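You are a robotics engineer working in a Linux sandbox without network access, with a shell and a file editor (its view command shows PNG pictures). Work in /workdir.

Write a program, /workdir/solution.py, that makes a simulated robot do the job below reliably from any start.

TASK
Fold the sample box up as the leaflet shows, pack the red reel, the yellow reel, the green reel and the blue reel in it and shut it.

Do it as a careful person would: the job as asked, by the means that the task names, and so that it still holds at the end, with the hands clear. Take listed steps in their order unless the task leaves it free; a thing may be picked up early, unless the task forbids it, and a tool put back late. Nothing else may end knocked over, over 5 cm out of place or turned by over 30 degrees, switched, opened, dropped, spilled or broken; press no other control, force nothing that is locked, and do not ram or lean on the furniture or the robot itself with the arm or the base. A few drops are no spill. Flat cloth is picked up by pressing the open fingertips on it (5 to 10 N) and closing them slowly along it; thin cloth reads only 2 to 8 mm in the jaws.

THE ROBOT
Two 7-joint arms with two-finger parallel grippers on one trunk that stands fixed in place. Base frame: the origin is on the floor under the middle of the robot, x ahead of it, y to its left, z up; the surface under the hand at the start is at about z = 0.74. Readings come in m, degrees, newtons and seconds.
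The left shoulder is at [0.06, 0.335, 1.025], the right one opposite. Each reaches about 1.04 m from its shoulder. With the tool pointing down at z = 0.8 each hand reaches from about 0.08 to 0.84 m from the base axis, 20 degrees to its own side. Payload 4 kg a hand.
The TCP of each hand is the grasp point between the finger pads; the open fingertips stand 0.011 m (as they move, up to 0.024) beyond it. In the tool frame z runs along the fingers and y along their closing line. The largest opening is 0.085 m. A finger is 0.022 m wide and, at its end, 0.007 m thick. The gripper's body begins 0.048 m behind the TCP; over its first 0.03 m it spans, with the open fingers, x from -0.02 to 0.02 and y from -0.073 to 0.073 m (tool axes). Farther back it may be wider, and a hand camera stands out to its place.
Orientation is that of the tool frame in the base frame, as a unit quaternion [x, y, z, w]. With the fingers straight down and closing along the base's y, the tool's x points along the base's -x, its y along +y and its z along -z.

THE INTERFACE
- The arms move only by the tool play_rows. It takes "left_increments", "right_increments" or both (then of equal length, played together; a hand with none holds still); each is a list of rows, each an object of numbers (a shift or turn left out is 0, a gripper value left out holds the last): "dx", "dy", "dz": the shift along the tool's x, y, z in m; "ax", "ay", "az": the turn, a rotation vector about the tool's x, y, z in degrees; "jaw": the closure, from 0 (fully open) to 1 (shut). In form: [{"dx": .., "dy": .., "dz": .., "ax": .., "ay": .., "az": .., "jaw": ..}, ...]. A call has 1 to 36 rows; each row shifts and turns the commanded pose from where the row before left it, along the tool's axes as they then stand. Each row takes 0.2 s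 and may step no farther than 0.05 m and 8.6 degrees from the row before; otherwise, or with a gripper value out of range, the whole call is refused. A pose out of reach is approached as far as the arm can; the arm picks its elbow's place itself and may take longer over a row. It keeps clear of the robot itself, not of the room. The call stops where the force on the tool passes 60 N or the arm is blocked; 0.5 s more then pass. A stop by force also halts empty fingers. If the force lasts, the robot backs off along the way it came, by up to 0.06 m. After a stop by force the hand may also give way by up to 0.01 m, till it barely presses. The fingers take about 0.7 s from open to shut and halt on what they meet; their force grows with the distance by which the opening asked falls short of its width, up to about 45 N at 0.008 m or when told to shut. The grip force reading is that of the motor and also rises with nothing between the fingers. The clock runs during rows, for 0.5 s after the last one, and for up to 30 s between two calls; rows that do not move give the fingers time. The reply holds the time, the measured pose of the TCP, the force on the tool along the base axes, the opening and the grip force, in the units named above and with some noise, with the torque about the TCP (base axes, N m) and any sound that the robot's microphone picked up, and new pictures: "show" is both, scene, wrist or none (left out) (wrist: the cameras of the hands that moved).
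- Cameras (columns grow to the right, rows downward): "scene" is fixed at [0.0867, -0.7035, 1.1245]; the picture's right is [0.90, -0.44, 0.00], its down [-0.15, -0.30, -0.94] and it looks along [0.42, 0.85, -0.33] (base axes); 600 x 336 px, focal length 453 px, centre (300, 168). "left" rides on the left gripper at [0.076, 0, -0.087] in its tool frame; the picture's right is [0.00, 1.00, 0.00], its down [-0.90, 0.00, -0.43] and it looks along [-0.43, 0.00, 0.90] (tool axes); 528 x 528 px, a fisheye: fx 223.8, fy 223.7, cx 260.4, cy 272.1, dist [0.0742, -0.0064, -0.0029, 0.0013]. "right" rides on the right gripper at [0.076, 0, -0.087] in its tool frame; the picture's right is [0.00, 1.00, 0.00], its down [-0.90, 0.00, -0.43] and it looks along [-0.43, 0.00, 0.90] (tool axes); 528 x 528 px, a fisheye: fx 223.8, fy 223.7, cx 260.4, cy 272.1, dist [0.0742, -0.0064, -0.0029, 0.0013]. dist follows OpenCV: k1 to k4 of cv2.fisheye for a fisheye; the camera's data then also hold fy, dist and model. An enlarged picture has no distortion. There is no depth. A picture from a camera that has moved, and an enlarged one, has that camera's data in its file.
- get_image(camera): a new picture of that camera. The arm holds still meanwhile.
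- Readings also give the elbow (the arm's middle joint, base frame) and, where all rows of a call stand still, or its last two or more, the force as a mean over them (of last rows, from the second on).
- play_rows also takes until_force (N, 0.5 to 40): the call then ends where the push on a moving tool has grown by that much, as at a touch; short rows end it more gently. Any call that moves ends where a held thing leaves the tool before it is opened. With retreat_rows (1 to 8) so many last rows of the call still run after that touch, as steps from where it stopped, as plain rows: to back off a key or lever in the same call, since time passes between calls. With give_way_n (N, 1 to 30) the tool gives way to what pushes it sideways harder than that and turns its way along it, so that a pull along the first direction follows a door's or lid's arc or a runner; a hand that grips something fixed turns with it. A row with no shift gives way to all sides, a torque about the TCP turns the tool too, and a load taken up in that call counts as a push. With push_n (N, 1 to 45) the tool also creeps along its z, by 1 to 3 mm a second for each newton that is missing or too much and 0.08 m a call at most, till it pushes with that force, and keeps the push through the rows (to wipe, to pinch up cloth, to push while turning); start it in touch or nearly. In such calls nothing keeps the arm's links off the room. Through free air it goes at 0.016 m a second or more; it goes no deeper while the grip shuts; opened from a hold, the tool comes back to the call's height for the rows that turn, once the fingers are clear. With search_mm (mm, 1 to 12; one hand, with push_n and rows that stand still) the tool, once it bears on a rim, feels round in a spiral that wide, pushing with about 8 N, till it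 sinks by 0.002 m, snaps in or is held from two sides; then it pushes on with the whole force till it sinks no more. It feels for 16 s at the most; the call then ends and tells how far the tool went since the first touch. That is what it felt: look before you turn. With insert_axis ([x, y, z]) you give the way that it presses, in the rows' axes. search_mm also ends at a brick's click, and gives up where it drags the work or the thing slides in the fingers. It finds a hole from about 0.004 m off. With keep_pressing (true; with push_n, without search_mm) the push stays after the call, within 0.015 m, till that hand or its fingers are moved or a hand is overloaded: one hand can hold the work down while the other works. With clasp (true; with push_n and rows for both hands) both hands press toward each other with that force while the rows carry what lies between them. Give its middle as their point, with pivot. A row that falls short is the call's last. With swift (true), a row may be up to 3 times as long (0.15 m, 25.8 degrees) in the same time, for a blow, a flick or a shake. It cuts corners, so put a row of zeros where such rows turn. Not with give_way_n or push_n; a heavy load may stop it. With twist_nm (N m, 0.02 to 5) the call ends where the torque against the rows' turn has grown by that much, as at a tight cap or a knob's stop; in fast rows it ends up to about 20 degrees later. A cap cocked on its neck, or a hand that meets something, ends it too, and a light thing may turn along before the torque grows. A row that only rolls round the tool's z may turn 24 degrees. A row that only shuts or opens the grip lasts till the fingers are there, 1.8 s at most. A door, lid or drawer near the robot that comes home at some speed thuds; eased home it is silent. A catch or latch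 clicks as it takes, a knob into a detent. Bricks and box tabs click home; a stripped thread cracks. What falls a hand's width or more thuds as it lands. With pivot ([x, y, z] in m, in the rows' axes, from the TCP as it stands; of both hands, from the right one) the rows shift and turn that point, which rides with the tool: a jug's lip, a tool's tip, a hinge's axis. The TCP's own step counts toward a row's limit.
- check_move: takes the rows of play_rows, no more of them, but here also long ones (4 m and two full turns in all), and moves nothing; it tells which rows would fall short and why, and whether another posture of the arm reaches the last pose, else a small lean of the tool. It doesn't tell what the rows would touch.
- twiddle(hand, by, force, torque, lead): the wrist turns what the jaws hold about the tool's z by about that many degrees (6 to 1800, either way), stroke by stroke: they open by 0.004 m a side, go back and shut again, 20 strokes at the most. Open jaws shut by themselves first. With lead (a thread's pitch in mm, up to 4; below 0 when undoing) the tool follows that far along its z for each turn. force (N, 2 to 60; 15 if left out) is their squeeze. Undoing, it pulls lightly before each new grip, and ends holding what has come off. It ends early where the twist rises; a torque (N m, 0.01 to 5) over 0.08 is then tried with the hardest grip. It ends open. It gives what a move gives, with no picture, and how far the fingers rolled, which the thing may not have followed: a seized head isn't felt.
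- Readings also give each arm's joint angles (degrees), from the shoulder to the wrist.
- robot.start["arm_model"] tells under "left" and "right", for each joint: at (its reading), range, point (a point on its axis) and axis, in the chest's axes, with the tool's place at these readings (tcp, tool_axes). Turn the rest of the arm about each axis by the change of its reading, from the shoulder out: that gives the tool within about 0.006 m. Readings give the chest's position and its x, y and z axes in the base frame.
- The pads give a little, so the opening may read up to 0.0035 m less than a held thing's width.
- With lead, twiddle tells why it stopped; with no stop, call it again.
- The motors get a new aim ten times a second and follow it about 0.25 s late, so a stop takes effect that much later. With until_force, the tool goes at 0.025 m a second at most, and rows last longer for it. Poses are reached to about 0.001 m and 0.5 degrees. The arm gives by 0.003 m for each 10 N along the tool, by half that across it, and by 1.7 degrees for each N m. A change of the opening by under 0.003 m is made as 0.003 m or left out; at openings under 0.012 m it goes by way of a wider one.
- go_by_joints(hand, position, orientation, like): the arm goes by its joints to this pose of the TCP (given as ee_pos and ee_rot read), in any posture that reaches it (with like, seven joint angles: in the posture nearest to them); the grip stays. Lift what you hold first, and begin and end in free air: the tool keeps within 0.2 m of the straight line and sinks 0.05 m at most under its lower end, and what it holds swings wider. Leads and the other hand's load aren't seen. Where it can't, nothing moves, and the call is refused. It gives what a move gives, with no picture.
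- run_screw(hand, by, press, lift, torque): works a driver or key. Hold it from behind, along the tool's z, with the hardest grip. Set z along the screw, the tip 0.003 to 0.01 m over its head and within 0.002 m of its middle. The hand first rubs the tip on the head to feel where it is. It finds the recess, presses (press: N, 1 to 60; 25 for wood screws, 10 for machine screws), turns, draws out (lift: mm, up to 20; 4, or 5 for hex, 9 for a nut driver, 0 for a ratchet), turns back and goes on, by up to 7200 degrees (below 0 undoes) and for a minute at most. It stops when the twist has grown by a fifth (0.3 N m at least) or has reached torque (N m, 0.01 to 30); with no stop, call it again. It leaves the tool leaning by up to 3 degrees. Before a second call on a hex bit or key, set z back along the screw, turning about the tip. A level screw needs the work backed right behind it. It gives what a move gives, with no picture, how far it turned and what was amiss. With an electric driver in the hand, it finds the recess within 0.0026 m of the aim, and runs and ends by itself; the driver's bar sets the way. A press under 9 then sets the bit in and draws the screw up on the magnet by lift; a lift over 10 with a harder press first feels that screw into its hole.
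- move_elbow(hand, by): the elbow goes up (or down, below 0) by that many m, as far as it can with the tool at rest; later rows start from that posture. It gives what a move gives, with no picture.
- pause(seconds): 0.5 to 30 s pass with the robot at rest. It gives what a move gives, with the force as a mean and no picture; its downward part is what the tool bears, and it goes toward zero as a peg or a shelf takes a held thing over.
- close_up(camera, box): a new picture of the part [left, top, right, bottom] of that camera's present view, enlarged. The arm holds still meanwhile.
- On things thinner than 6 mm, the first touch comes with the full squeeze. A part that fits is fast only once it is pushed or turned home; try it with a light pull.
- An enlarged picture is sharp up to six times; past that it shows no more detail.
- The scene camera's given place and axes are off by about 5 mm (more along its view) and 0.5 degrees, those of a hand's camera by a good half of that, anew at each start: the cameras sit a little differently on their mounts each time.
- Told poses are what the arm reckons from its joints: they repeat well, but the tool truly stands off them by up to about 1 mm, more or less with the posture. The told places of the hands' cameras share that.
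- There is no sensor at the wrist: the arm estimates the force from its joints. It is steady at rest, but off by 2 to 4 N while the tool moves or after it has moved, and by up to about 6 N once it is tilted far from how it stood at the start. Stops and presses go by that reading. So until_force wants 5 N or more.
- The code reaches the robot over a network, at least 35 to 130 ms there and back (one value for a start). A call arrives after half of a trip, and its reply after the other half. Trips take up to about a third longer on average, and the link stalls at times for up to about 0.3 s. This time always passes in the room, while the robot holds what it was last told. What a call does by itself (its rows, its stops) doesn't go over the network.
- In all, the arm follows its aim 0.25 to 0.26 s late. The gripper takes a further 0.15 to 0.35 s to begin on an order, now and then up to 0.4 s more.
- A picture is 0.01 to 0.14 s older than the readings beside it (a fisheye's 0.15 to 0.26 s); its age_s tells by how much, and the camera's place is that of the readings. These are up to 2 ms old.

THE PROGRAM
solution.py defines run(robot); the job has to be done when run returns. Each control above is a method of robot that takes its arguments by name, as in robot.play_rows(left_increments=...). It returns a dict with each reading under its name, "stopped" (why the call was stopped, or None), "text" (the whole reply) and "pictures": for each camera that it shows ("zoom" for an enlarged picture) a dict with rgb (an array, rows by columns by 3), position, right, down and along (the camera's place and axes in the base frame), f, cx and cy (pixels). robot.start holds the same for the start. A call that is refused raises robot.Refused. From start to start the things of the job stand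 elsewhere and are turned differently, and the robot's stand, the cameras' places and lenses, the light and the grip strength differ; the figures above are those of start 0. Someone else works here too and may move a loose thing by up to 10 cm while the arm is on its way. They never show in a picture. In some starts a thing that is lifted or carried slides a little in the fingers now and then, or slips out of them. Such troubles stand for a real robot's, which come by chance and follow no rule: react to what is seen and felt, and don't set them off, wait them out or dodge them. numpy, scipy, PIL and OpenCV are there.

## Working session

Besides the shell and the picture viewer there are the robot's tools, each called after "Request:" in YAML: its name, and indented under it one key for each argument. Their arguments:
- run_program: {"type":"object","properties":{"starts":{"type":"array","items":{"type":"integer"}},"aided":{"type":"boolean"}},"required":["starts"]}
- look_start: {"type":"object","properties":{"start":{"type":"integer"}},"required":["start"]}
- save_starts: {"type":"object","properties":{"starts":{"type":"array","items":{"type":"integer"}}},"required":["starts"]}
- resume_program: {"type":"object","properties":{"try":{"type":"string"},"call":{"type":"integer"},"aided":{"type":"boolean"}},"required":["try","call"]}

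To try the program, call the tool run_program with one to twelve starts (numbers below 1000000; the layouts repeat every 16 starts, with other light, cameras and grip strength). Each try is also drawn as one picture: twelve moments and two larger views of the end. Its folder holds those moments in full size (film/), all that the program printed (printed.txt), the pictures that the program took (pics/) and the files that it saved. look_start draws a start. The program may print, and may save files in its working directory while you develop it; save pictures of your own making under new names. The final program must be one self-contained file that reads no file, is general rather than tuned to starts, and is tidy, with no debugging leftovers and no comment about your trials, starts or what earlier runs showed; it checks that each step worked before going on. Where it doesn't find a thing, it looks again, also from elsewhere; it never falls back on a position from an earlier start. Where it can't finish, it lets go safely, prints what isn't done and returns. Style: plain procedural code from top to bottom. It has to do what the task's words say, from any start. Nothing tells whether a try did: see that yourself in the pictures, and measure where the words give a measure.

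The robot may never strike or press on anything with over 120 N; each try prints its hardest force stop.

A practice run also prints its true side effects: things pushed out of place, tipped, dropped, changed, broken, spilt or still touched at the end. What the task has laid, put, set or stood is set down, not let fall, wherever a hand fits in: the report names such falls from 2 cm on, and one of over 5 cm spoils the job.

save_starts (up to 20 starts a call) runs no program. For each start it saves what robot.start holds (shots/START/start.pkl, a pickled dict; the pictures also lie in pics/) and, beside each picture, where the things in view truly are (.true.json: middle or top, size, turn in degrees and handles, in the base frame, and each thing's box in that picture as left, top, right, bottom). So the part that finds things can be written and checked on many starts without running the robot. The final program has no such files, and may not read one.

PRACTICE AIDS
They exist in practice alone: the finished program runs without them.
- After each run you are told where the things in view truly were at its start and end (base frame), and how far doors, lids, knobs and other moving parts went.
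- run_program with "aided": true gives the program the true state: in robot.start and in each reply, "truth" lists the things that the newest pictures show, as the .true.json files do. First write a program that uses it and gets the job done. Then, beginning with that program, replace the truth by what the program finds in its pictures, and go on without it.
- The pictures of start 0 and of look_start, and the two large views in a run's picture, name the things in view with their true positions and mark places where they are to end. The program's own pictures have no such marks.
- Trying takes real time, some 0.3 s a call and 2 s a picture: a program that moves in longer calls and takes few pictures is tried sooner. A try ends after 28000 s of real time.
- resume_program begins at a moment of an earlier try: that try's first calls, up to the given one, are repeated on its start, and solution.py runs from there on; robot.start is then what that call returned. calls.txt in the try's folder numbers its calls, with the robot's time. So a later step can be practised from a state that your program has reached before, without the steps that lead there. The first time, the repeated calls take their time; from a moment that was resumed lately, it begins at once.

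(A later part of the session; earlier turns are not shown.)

View /workdir/pics/m_right0.png

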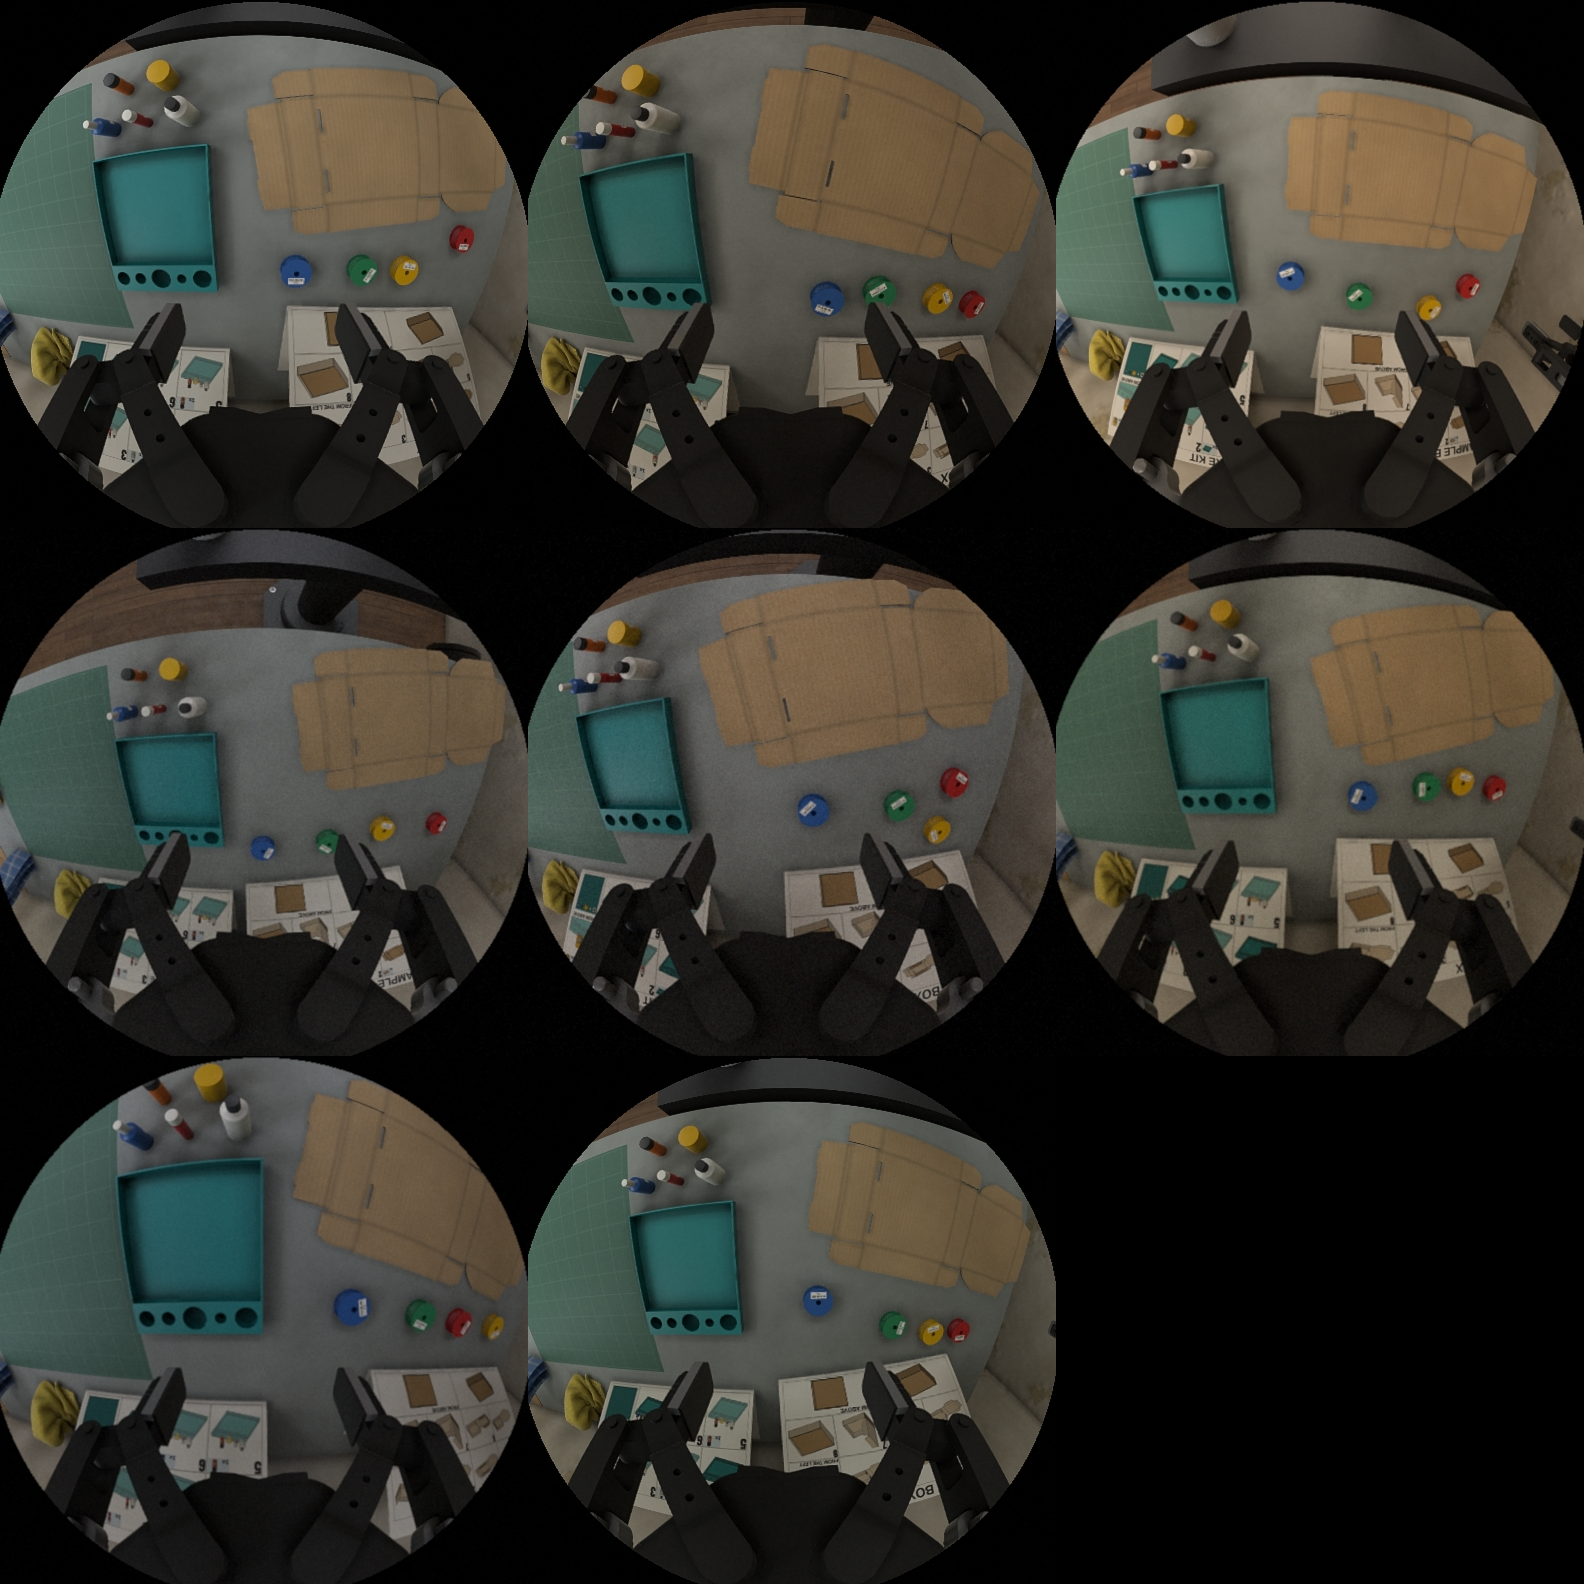

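View /workdir/pics/m_scene0.png

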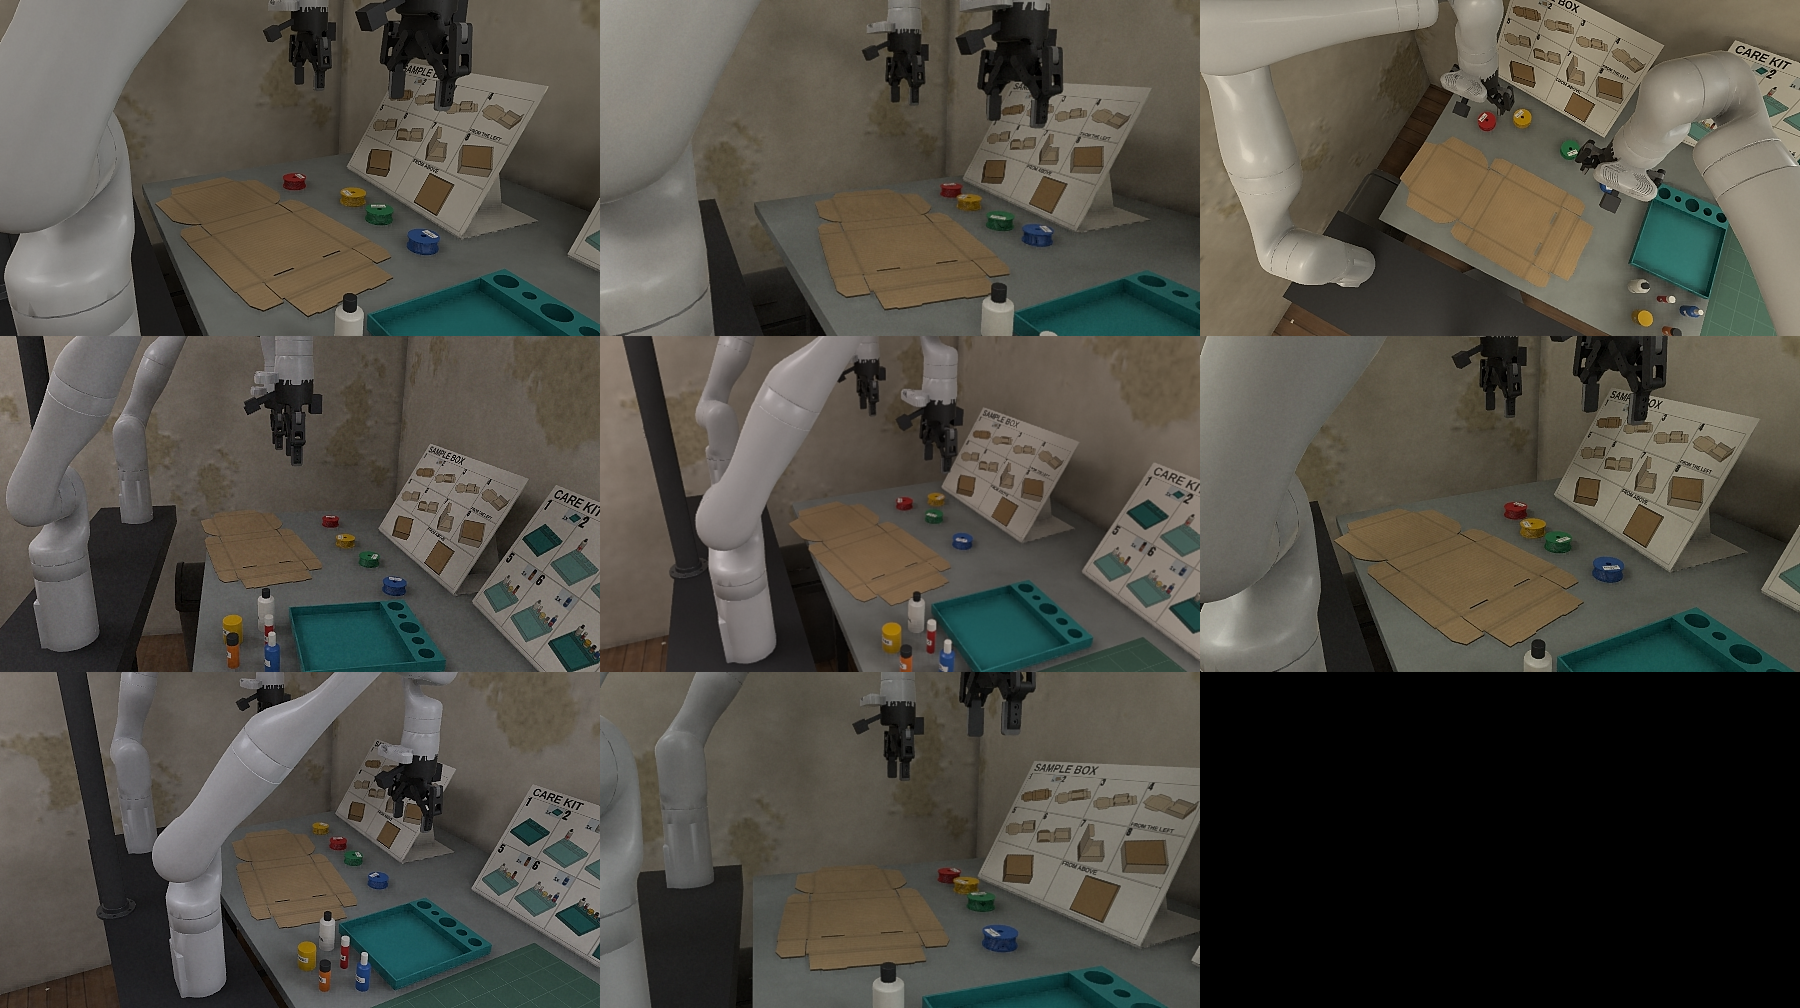

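View /workdir/pics/m_scene1.png

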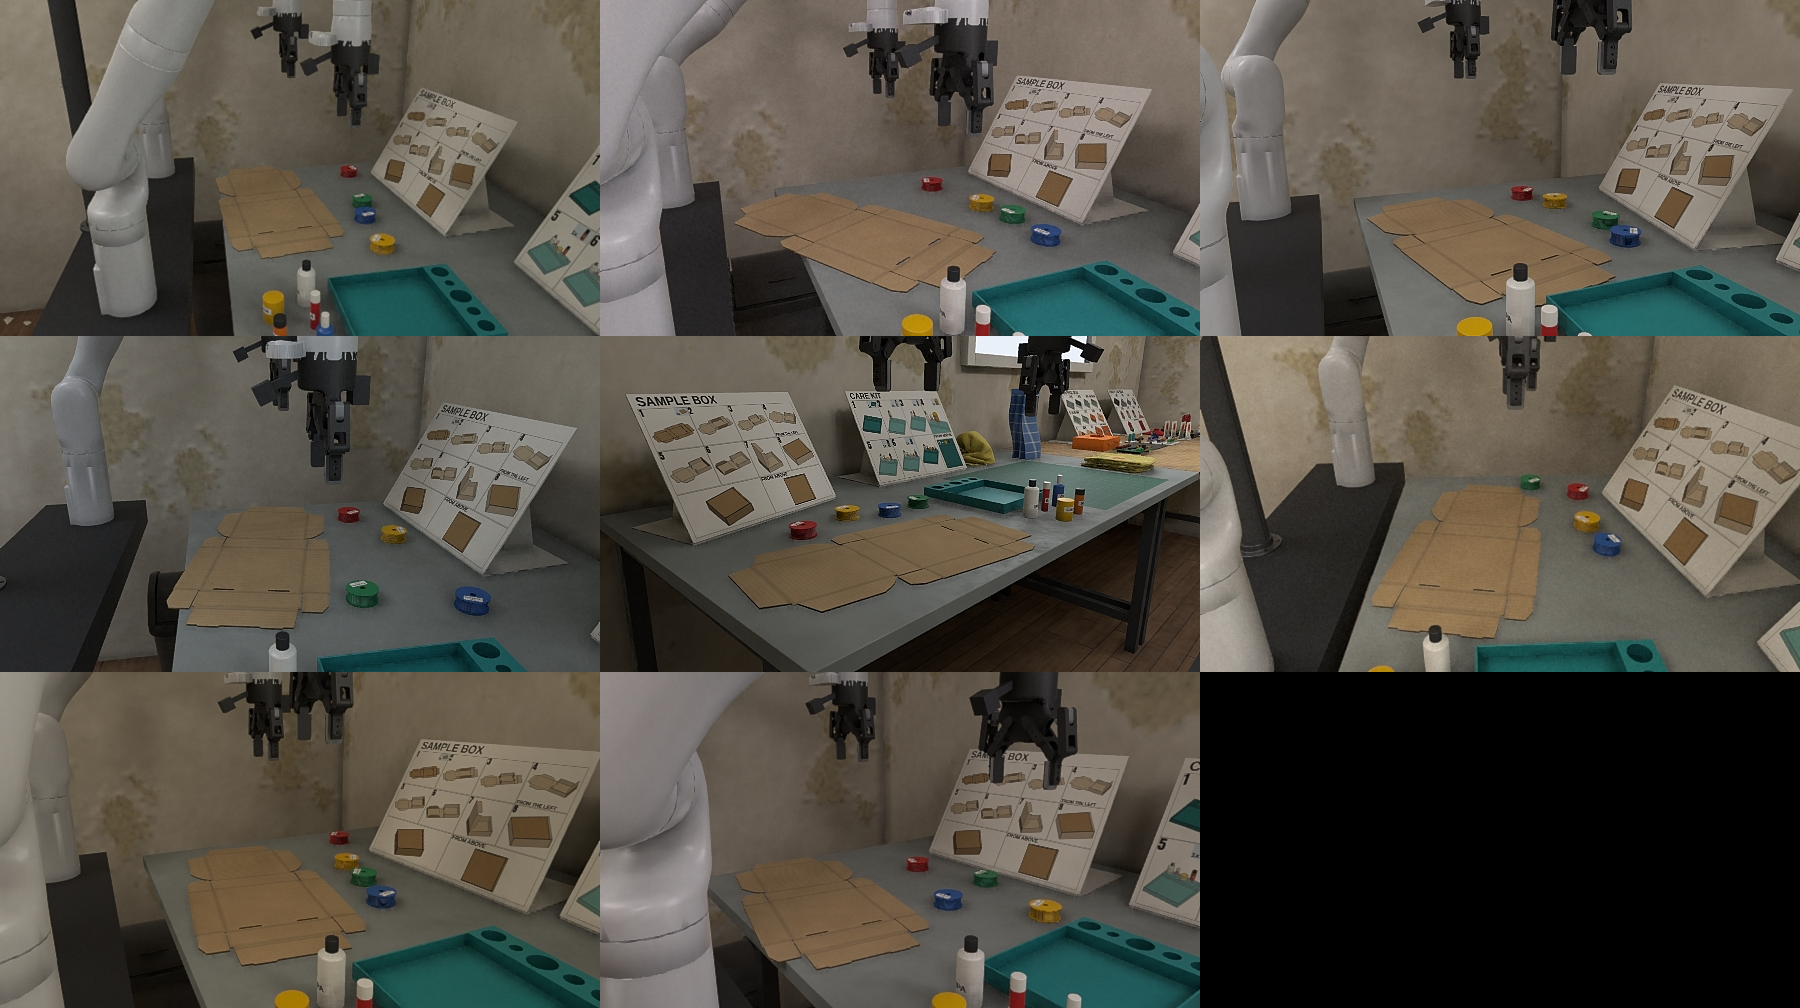

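```bash
cd /workdir; cat > solution.py <<'E'
import numpy as np
def run(robot):
    print(robot.start.get('truth'))
    for box in ([375,85,600,260],[410,90,510,160],[490,90,600,170],[395,130,500,200],[480,130,600,210],[375,165,480,240],[440,175,590,260]):
        r=robot.close_up(camera='scene',box=box)
        print(r['text'][:300], r['pictures']['zoom']['rgb'].shape)
E
```

```text
(no output)
```

Request:
run_program:
  starts: [7]
  aided: true

```text
start 7: the program ran to its end; ended at 1 s after 7 calls; force stops 0; side effects: none; picture: runs/002_start7/film.png
truly, at the start (base frame, m): sample box middle [0.371, 0.014, 0.741], turned -8.0 degrees; red reel middle [0.618, 0.178, 0.751], turned 93.0 degrees; sample box inside top [0.372, 0.016, 0.743], turned -8.0 degrees; yellow reel middle [0.621, 0.096, 0.751], turned -72.0 degrees; green reel middle [0.604, -0.005, 0.751], turned 173.0 degrees; blue reel middle [0.554, -0.167, 0.751], turned -87.0 degrees; sample box right lid wing middle [0.502, 0.227, 0.741], turned to 0.0 degrees (shut 90.0, open 0.0); sample box right back ear middle [0.497, 0.113, 0.741], turned to 0.0 degrees (shut 90.0, open 0.0); sample box lid middle [0.402, 0.238, 0.741], turned to 0.0 degrees (shut 90.0, open 0.0); sample box back wall middle [0.387, 0.129, 0.741], turned to -0.0 degrees (shut 90.0, open 0.0); sample box lid flap middle [0.417, 0.343, 0.741], turned to 0.0 degrees (shut 90.0, open 0.0); sample box right side middle [0.481, -0.001, 0.741], turned to 0.0 degrees (shut 90.0, open 0.0); sample box left lid wing middle [0.303, 0.255, 0.741], turned to 0.0 degrees (shut 90.0, open 0.0); sample box left back ear middle [0.278, 0.143, 0.741], turned to 0.0 degrees (shut 90.0, open 0.0); sample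 box right front ear middle [0.465, -0.118, 0.741], turned to -0.0 degrees (shut 90.0, open 0.0); alcohol bottle middle [0.325, -0.345, 0.783], turned -90.0 degrees
truly, at the end (base frame, m): sample box middle [0.371, 0.014, 0.741], turned -8.0 degrees; red reel middle [0.618, 0.178, 0.751], turned 93.0 degrees; sample box inside top [0.372, 0.016, 0.743], turned -8.0 degrees; yellow reel middle [0.621, 0.096, 0.751], turned -72.0 degrees; green reel middle [0.604, -0.005, 0.751], turned 173.0 degrees; blue reel middle [0.554, -0.167, 0.751], turned -87.0 degrees; sample box right lid wing middle [0.502, 0.227, 0.741], turned to 0.0 degrees (shut 90.0, open 0.0); sample box right back ear middle [0.497, 0.113, 0.741], turned to 0.0 degrees (shut 90.0, open 0.0); sample box lid middle [0.402, 0.238, 0.741], turned to 0.0 degrees (shut 90.0, open 0.0); sample box back wall middle [0.387, 0.129, 0.741], turned to -0.0 degrees (shut 90.0, open 0.0); sample box lid flap middle [0.417, 0.343, 0.741], turned to 0.0 degrees (shut 90.0, open 0.0); sample box right side middle [0.481, -0.001, 0.741], turned to 0.0 degrees (shut 90.0, open 0.0); sample box left lid wing middle [0.303, 0.255, 0.741], turned to 0.0 degrees (shut 90.0, open 0.0); sample box left back ear middle [0.278, 0.143, 0.741], turned to 0.0 degrees (shut 90.0, open 0.0); sample box right front ear middle [0.465, -0.118, 0.741], turned to -0.0 degrees (shut 90.0, open 0.0); alcohol bottle middle [0.325, -0.345, 0.783], turned -90.0 degrees
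truly, parts that move: sample box right lid wing turns from 90 (shut) to 0 (open) degrees: 0 at the start, 0 to 0 on the way, 0 at the end; sample box right back ear turns from 90 (shut) to 0 (open) degrees: 0 at the start, 0 to 0 on the way, 0 at the end; sample box lid turns from 90 (shut) to 0 (open) degrees: 0 at the start, 0 to 0 on the way, 0 at the end; sample box back wall turns from 90 (shut) to 0 (open) degrees: -0 at the start, -0 to -0 on the way, -0 at the end; sample box lid flap turns from 90 (shut) to 0 (open) degrees: 0 at the start, 0 to 0 on the way, 0 at the end; sample box right side turns from 90 (shut) to 0 (open) degrees: 0 at the start, 0 to 0 on the way, 0 at the end; sample box left lid wing turns from 90 (shut) to 0 (open) degrees: 0 at the start, 0 to 0 on the way, 0 at the end; sample box left back ear turns from 90 (shut) to 0 (open) degrees: 0 at the start, 0 to 0 on the way, 0 at the end
-87.0, 'tilt': 0, 'foot_top_z': [0.74, 0.762]}, {'name': 'sample box right lid wing', 'centre': [0.502, 0.227, 0.741], 'handles': [[0.517, 0.236, 0.741]], 'moves': 'turns', 'axis': [-0.14, -0.99, 0.0], 'pivot': [0.484, 0.227, 0.741], 'now': 0.0, 'shut_open': [90.0, 0.0]}, {'name': 'sample box right back ear', 'centre': [0.497, 0.113, 0.741], 'handles': [[0.495, 0.134, 0.741]], 'moves': 'turns', 'axis': [0.99, -0.14, 0.0], 'pivot': [0.494, 0.086, 0.741], 'now': 0.0, 'shut_open': [90.0, 0.0]}, {'name': 'sample box lid', 'centre': [0.402, 0.238, 0.741], 'moves': 'turns', 'axis': [0.99, -0.14, 0.0], 'pivot': [0.39, 0.152, 0.741], 'now': 0.0, 'shut_open': [90.0, 0.0]}, {'name': 'sample box back wall', 'centre': [0.387, 0.129, 0.741], 'moves': 'turns', 'axis': [0.99, -0.14, 0.0], 'pivot': [0.384, 0.105, 0.741], 'now': -0.0, 'shut_open': [90.0, 0.0]}, {'name':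 'sample box lid flap', 'centre': [0.417, 0.343, 0.741], 'handles': [[0.418, 0.355, 0.741]], 'moves': 'turns', 'axis': [0.99, -0.14, 0.0], 'pivot': [0.414, 0.323, 0.741], 'now': 0.0, 'shut_open': [90.0, 0.0]}, {'name': 'sample box right side', 'centre': [0.481, -0.001, 0.741], 'moves': 'turns', 'axis': [-0.14, -0.99, 0.0], 'pivot': [0.457, 0.002, 0.741], 'now': 0.0, 'shut_open': [90.0, 0.0]}, {'name': 'sample box left lid wing', 'centre': [0.303, 0.255, 0.741], 'handles': [[0.291, 0.268, 0.741]], 'moves': 'turns', 'axis': [0.14, 0.99, 0.0], 'pivot': [0.321, 0.249, 0.741], 'now': 0.0, 'shut_open': [90.0, 0.0]}, {'name': 'sample box left back ear', 'centre': [0.278, 0.143, 0.741], 'handles': [[0.29, 0.162, 0.741]], 'moves': 'turns', 'axis': [0.99, -0.14, 0.0], 'pivot': [0.273, 0.116, 0.741], 'now': 0.0, 'shut_open': [90.0, 0.0]}, {'name': 'sample box right front ear', 'centre': [0.465, -0.118, 0.741], 'handles': [[0.457, -0.14, 0.741]], 'moves': 'turns', 'axis': [-0.99, 0.14, 0.0], 'pivot': [0.469, -0.089, 0.741], 'now': -0.0, 'shut_open': [90.0, 0.0]}, {'name': 'alcohol bottle', 'centre': [0.325, -0.345, 0.783], 'size': [0.032, 0.032, 0.086], 'yaw': -90.0, 'tilt': 0, 'foot_top_z': [0.74, 0.826]}]
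1.92 times; it has an f, cx and cy of its own (336, 600, 3)
4.80 times; it has an f, cx and cy of its own (336, 600, 3)
4.20 times; it has an f, cx and cy of its own (336, 600, 3)
4.80 times; it has an f, cx and cy of its own (336, 600, 3)
4.20 times; it has an f, cx and cy of its own (336, 600, 3)
4.48 times; it has an f, cx and cy of its own (336, 600, 3)
3.95 times; it has an f, cx and cy of its own (336, 600, 3)
```

```bash
cd /workdir; ls -R runs/002_start7; cat runs/002_start7/calls.txt; cat > mont.py <<'E'
import sys
from PIL import Image, ImageDraw
def mont(files,out,cols=3,scale=1.0):
    ims=[Image.open(f).convert('RGB') for f in files]
    ims=[i.resize((int(i.width*scale),int(i.height*scale)),Image.LANCZOS) for i in ims]
    w=max(i.width for i in ims);h=max(i.height for i in ims)
    M=Image.new('RGB',(w*cols,h*((len(ims)+cols-1)//cols)))
    for k,i in enumerate(ims):
        ImageDraw.Draw(i).text((3,3),files[k].split('/')[-1],fill=(255,255,0))
        M.paste(i,((k%cols)*w,(k//cols)*h))
    M.save(out)
if __name__=='__main__':
    mont(sys.argv[4:],sys.argv[1],int(sys.argv[2]),float(sys.argv[3]))
E
python3 mont.py pics/a.png 2 1.5 $(ls runs/002_start7/pics/*zoom*.png | tail -6)
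```

```text
runs/002_start7:
calls.txt
film
film.png
pics
printed.txt
solution.py

runs/002_start7/film:
00_0s.png
01_0s.png
02_0s.png
03_0s.png
04_0s.png
05_0s.png
06_1s.png
07_1s.png
08_1s.png
09_1s.png
10_1s.png
11_1s.png

runs/002_start7/pics:
000_left.json
000_left.png
000_right.json
000_right.png
000_scene.json
000_scene.png
001_zoom.json
001_zoom.png
002_zoom.json
002_zoom.png
003_zoom.json
003_zoom.png
004_zoom.json
004_zoom.png
005_zoom.json
005_zoom.png
006_zoom.json
006_zoom.png
007_zoom.json
007_zoom.png
1 0.1 s close_up
2 0.2 s close_up
3 0.3 s close_up
4 0.3 s close_up
5 0.5 s close_up
6 0.5 s close_up
7 0.6 s close_up
```

View /workdir/pics/a.png

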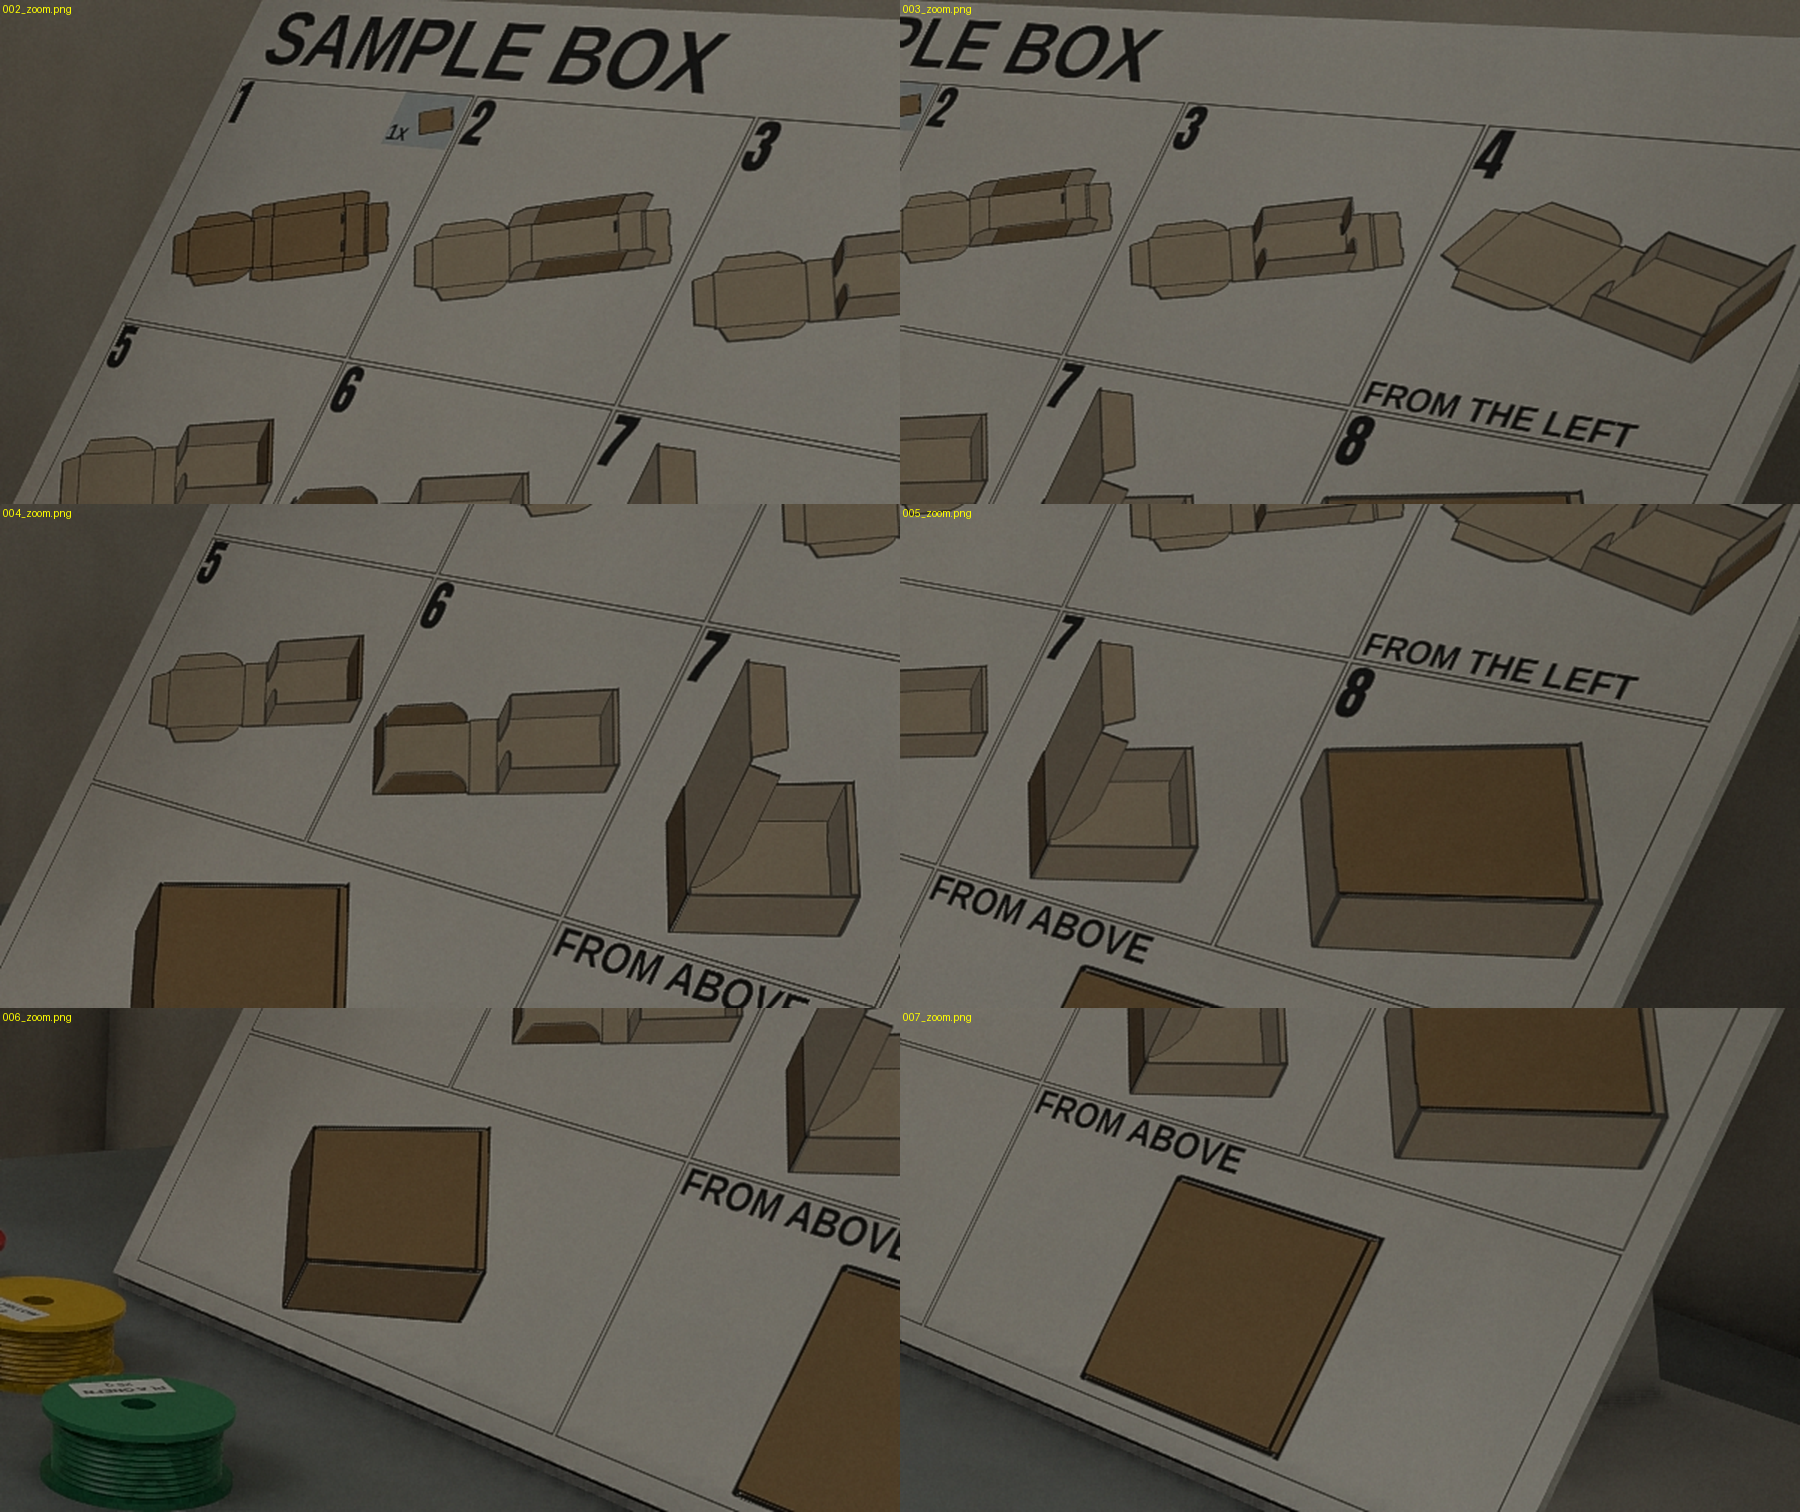

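```bash
cd /workdir; pip list 2>/dev/null | head -40; free -g; cat > t2.py <<'E'
import json,pickle,numpy as np,collections
D=collections.defaultdict(list)
for s in range(16):
    T={}
    for c in ('scene','left','right'):
        for t in json.load(open(f'shots/{s}/pics/000_{c}.true.json'))['things']: T[t['name']]=t
    c=np.array(T['sample box']['centre'][:2])
    far=np.array(T['sample box lid']['centre'][:2] if 'sample box lid' in T else T['sample box back wall']['centre'][:2])
    d=far-c; y=np.arctan2(d[1],d[0])-np.pi/2
    R=np.array([[np.cos(y),np.sin(y)],[-np.sin(y),np.cos(y)]])
    for n,t in T.items():
        if n.startswith('sample box'):
            for k in ('centre','pivot','top'):
                if k in t: D[n,k].append(R@(np.array(t[k][:2])-c))
            if 'handles' in t: D[n,'h'].append(R@(np.array(t['handles'][0][:2])-c))
    print(s,np.degrees(y).round(1),c,[ (n,t['centre']) for n,t in T.items() if not n.startswith('sample') and 'reel' not in n])
for k in sorted(D): print(k,len(D[k]),(np.mean(D[k],0)*1000).round(1),(np.std(D[k],0)*1000).round(1))
E
python3 t2.py
```

```text
               total        used        free      shared  buff/cache   available
Mem:               3           0           3           0           0           3
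Swap:              0           0           0
0 9.4 [ 0.367 -0.054] [('box leaflet', [0.768, 0.021, 0.873])]
1 -10.7 [0.427 0.02 ] []
2 -4.0 [0.358 0.   ] []
3 10.7 [0.434 0.025] [('alcohol bottle', [0.425, -0.345, 0.783])]Traceback (most recent call last):
  File "/workdir/t2.py", line 8, in <module>
    far=np.array(T['sample box lid']['centre'][:2] if 'sample box lid' in T else T['sample box back wall']['centre'][:2])
                                                                                 ~^^^^^^^^^^^^^^^^^^^^^^^^
KeyError: 'sample box back wall'
```

```bash
cd /workdir; python3 - <<'E'
import re
s=open('t2.py').read()
s=s.replace("    far=np.array(T['sample box lid']['centre'][:2] if 'sample box lid' in T else T['sample box back wall']['centre'][:2])\n    d=far-c; y=np.arctan2(d[1],d[0])-np.pi/2\n",
"""    ds=[(np.array(T['sample box '+n]['centre'][:2])-c)*g for n,g in (('lid',1),('lid flap',1),('inner wall',-1),('wall top',-1)) if 'sample box '+n in T]
    if not ds: continue
    d=np.sum(ds,0); y=np.arctan2(d[1],d[0])-np.pi/2
""")
open('t2.py','w').write(s)
E
python3 t2.py; python3 -c "
import importlib
for m in 'numpy scipy cv2 PIL matplotlib mujoco numba skimage sklearn torch'.split():
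    try: print(m, importlib.import_module(m).__version__)
    except Exception as e: print(m,'no')
"; which gcc g++ cc ffmpeg
```

```text
0 9.3 [ 0.367 -0.054] [('box leaflet', [0.768, 0.021, 0.873])]
1 -10.8 [0.427 0.02 ] []
2 -4.0 [0.358 0.   ] []
3 10.8 [0.434 0.025] [('alcohol bottle', [0.425, -0.345, 0.783])]
4 12.8 [ 0.389 -0.105] [('alcohol bottle', [0.375, -0.395, 0.783])]
5 16.0 [ 0.366 -0.037] [('alcohol bottle', [0.325, -0.345, 0.783])]
6 -11.1 [ 0.378 -0.068] [('teal caddy', [0.495, -0.415, 0.753]), ('alcohol bottle', [0.325, -0.345, 0.783]), ('needle case', [0.325, -0.415, 0.775])]
7 -7.9 [0.371 0.014] [('alcohol bottle', [0.325, -0.345, 0.783])]
8 5.0 [ 0.376 -0.035] [('alcohol bottle', [0.375, -0.395, 0.783])]
9 30.2 [ 0.435 -0.053] [('alcohol bottle', [0.425, -0.345, 0.783]), ('needle case', [0.425, -0.415, 0.775])]
10 13.6 [ 0.441 -0.039] [('alcohol bottle', [0.375, -0.295, 0.783]), ('needle case', [0.375, -0.365, 0.775])]
11 -13.4 [ 0.427 -0.003] [('alcohol bottle', [0.425, -0.345, 0.783])]
12 -8.8 [0.612 0.008] [('alcohol bottle', [0.575, -0.295, 0.783]), ('grease pot', [0.51, -0.329, 0.763]), ('needle case', [0.575, -0.365, 0.775]), ('nozzle tube', [0.51, -0.401, 0.77])]
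13 -10.9 [ 0.357 -0.071] []
14 -8.0 [0.411 0.006] []
15 -9.8 [ 0.377 -0.04 ] [('alcohol bottle', [0.375, -0.395, 0.783]), ('teal caddy', [0.545, -0.465, 0.753]), ('needle case', [0.375, -0.465, 0.775])]
('sample box', 'centre') 16 [0. 0.] [0. 0.]
('sample box back wall', 'centre') 11 [ -0.  115.8] [0.3 0.5]
('sample box back wall', 'pivot') 11 [-0.1 91.7] [0.4 0.4]
('sample box front wall', 'centre') 13 [   0.  -115.8] [0.5 0.4]
('sample box front wall', 'pivot') 13 [  0.1 -91.6] [0.4 0.5]
('sample box inner wall', 'centre') 13 [   0.  -170.1] [0.3 0.4]
('sample box inner wall', 'h') 13 [ 1.000e-01 -1.859e+02] [0.4 0.5]
('sample box inner wall', 'pivot') 13 [ 1.000e-01 -1.465e+02] [0.5 0.5]
('sample box inside', 'top') 16 [0.1 1.7] [0.4 0.5]
('sample box left back ear', 'centre') 3 [-110.1  115. ] [0.3 0.4]
('sample box left back ear', 'h') 3 [-100.4  135.3] [0.3 0.1]
('sample box left back ear', 'pivot') 3 [-110.9   87.6] [0.2 0.4]
('sample box left front ear', 'centre') 3 [-110.6 -117.7] [0.2 0.5]
('sample box left front ear', 'h') 3 [-100.6 -140.3] [0.1 0.2]
('sample box left front ear', 'pivot') 3 [-111.4  -88.6] [0.3 0.4]
('sample box left lid wing', 'centre') 5 [-100.4  229.1] [0.3 0.2]
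('sample box left lid wing', 'h') 5 [-114.   240.4] [0.5 0.4]
('sample box left lid wing', 'pivot') 5 [-81.9 226.4] [0.3 0.3]
('sample box left side', 'centre') 1 [-110.3   -0.5] [0. 0.]
('sample box left side', 'pivot') 1 [-86.1  -0.7] [0. 0.]
('sample box lid', 'centre') 13 [1.000e-01 2.263e+02] [0.4 0.3]
('sample box lid', 'pivot') 13 [  0.  139.6] [0.3 0.4]
('sample box lid flap', 'centre') 11 [1.000e-01 3.322e+02] [0.3 0.3]
('sample box lid flap', 'h') 11 [  0.  344.4] [0.4 0.3]
('sample box lid flap', 'pivot') 11 [1.000e-01 3.126e+02] [0.4 0.3]
('sample box right back ear', 'centre') 13 [110.6 115.1] [0.4 0.5]
('sample box right back ear', 'h') 13 [106.2 135.7] [0.3 0.4]
('sample box right back ear', 'pivot') 13 [111.3  88.2] [0.4 0.3]
('sample box right front ear', 'centre') 14 [ 110.6 -117.5] [0.5 0.4]
('sample box right front ear', 'h') 14 [ 106.3 -140.3] [0.5 0.4]
('sample box right front ear', 'pivot') 14 [111.3 -88.4] [0.4 0.4]
('sample box right lid wing', 'centre') 14 [100.6 229.3] [0.6 0.4]
('sample box right lid wing', 'h') 14 [114.  240.4] [0.4 0.5]
('sample box right lid wing', 'pivot') 14 [ 82.  226.2] [0.4 0.4]
('sample box right side', 'centre') 12 [ 1.109e+02 -1.000e-01] [0.3 0.3]
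('sample box right side', 'pivot') 12 [86.6  0.1] [0.4 0.4]
('sample box wall top', 'centre') 13 [   0.2 -143.3] [0.3 0.4]
('sample box wall top', 'pivot') 13 [  -0.  -139.7] [0.5 0.3]
numpy 2.3.5
scipy 1.16.1
cv2 4.12.0
PIL 12.3.0
matplotlib no
mujoco 3.10.0
numba no
skimage no
sklearn no
torch nowhich: no gcc in (/usr/local/sbin:/usr/local/bin:/usr/sbin:/usr/bin:/sbin:/bin)
which: no g++ in (/usr/local/sbin:/usr/local/bin:/usr/sbin:/usr/bin:/sbin:/bin)
which: no cc in (/usr/local/sbin:/usr/local/bin:/usr/sbin:/usr/bin:/sbin:/bin)
which: no ffmpeg in (/usr/local/sbin:/usr/local/bin:/usr/sbin:/usr/bin:/sbin:/bin)
```

```bash
mkdir -p /workdir/dev; cd /workdir; cat > dev/base.py <<'E'
import numpy as np
import cv2
from scipy.spatial.transform import Rotation as Rot

HANDS = ("left", "right")
S = {}
DOWN = np.array([[-1.0, 0, 0], [0, 1, 0], [0, 0, -1]])


def rot(axis, deg):
    axis = np.asarray(axis, float)
    return Rot.from_rotvec(axis / np.linalg.norm(axis) * np.radians(deg)).as_matrix()


def rz(deg):
    return rot([0, 0, 1], deg)


def measured(hand):
    r = S["reply"]
    return np.array(r[hand + "_ee_pos"], float), Rot.from_quat(r[hand + "_ee_rot"]).as_matrix()


def begin(robot):
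    S["robot"], S["reply"] = robot, robot.start
    S["aim"] = {h: measured(h) for h in HANDS}


def between(a, b, t):
    turn = Rot.from_matrix(a[1].T @ b[1]).as_rotvec()
    return a[0] + (b[0] - a[0]) * t, a[1] @ Rot.from_rotvec(turn * t).as_matrix()


def play(paths, step=0.04, turn=8.0, **options):
    """paths: {hand: [(p, R) or (p, R, jaw), ...]} of equal length"""
    rows = {h: [] for h in paths}
    poses = {h: [] for h in paths}
    last = {h: S["aim"][h] for h in paths}
    for k in range(len(next(iter(paths.values())))):
        n = 1
        for h in paths:
            goal = paths[h][k]
            angle = np.degrees(Rot.from_matrix(last[h][1].T @ goal[1]).magnitude())
            n = max(n, int(np.ceil(np.linalg.norm(goal[0] - last[h][0]) / step - 1e-6)), int(np.ceil(angle / turn - 1e-6)))
        for h in paths:
            goal, first = paths[h][k], last[h]
            for i in range(1, n + 1):
                p, R = between(first, goal, i / n)
                d = last[h][1].T @ (p - last[h][0])
                a = np.degrees(Rot.from_matrix(last[h][1].T @ R).as_rotvec())
                row = dict(zip(("dx", "dy", "dz", "ax", "ay", "az"), map(float, np.r_[d, a])))
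                if len(goal) > 2 and goal[2] is not None:
                    row["jaw"] = float(goal[2])
                rows[h].append(row)
                last[h] = (p, R)
                poses[h].append(last[h])
    count = len(next(iter(rows.values())))
    for i in range(0, count, 36):
        opts = dict(options)
        if i + 36 < count:
            opts.pop("show", None)
        r = S["reply"] = S["robot"].play_rows(**{h + "_increments": rows[h][i:i + 36] for h in paths}, **opts)
        for h in paths:
            S["aim"][h] = measured(h) if r["stopped"] else poses[h][min(i + 36, count) - 1]
        if r["stopped"]:
            break
    return r
E
cat > dev/e1.py <<'E'

def run(robot):
    begin(robot)
    T={t['name']:t for t in robot.start['truth']}
    c=np.array(T['sample box']['centre']); 
    r=play({'left':[(np.array([0.50,0.17,0.93]),DOWN@rot([0,1,0],0))],'right':[(np.array([0.48,-0.12,0.93]),DOWN)]},show='both')
    print(r['text']); print(r.keys())
    for cam in HANDS:
        for box in ([110,20,280,190],[250,20,420,190],[110,150,280,320],[250,150,420,320]):
            r=robot.close_up(camera=cam,box=box)
    for box in ([230,40,400,190],[340,60,560,240]):
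        r=robot.close_up(camera='scene',box=box)
    r=play({'left':[S['aim']['left']+(1,)]*6,'right':[(S['aim']['right'][0],rz(90)@DOWN,1)]*6},show='both')
    print(r['text'])
    for box in ([230,40,400,190],[340,60,560,240]):
        r=robot.close_up(camera='scene',box=box)
E
cat dev/base.py dev/e1.py > solution.py
```

```text
(no output)
```

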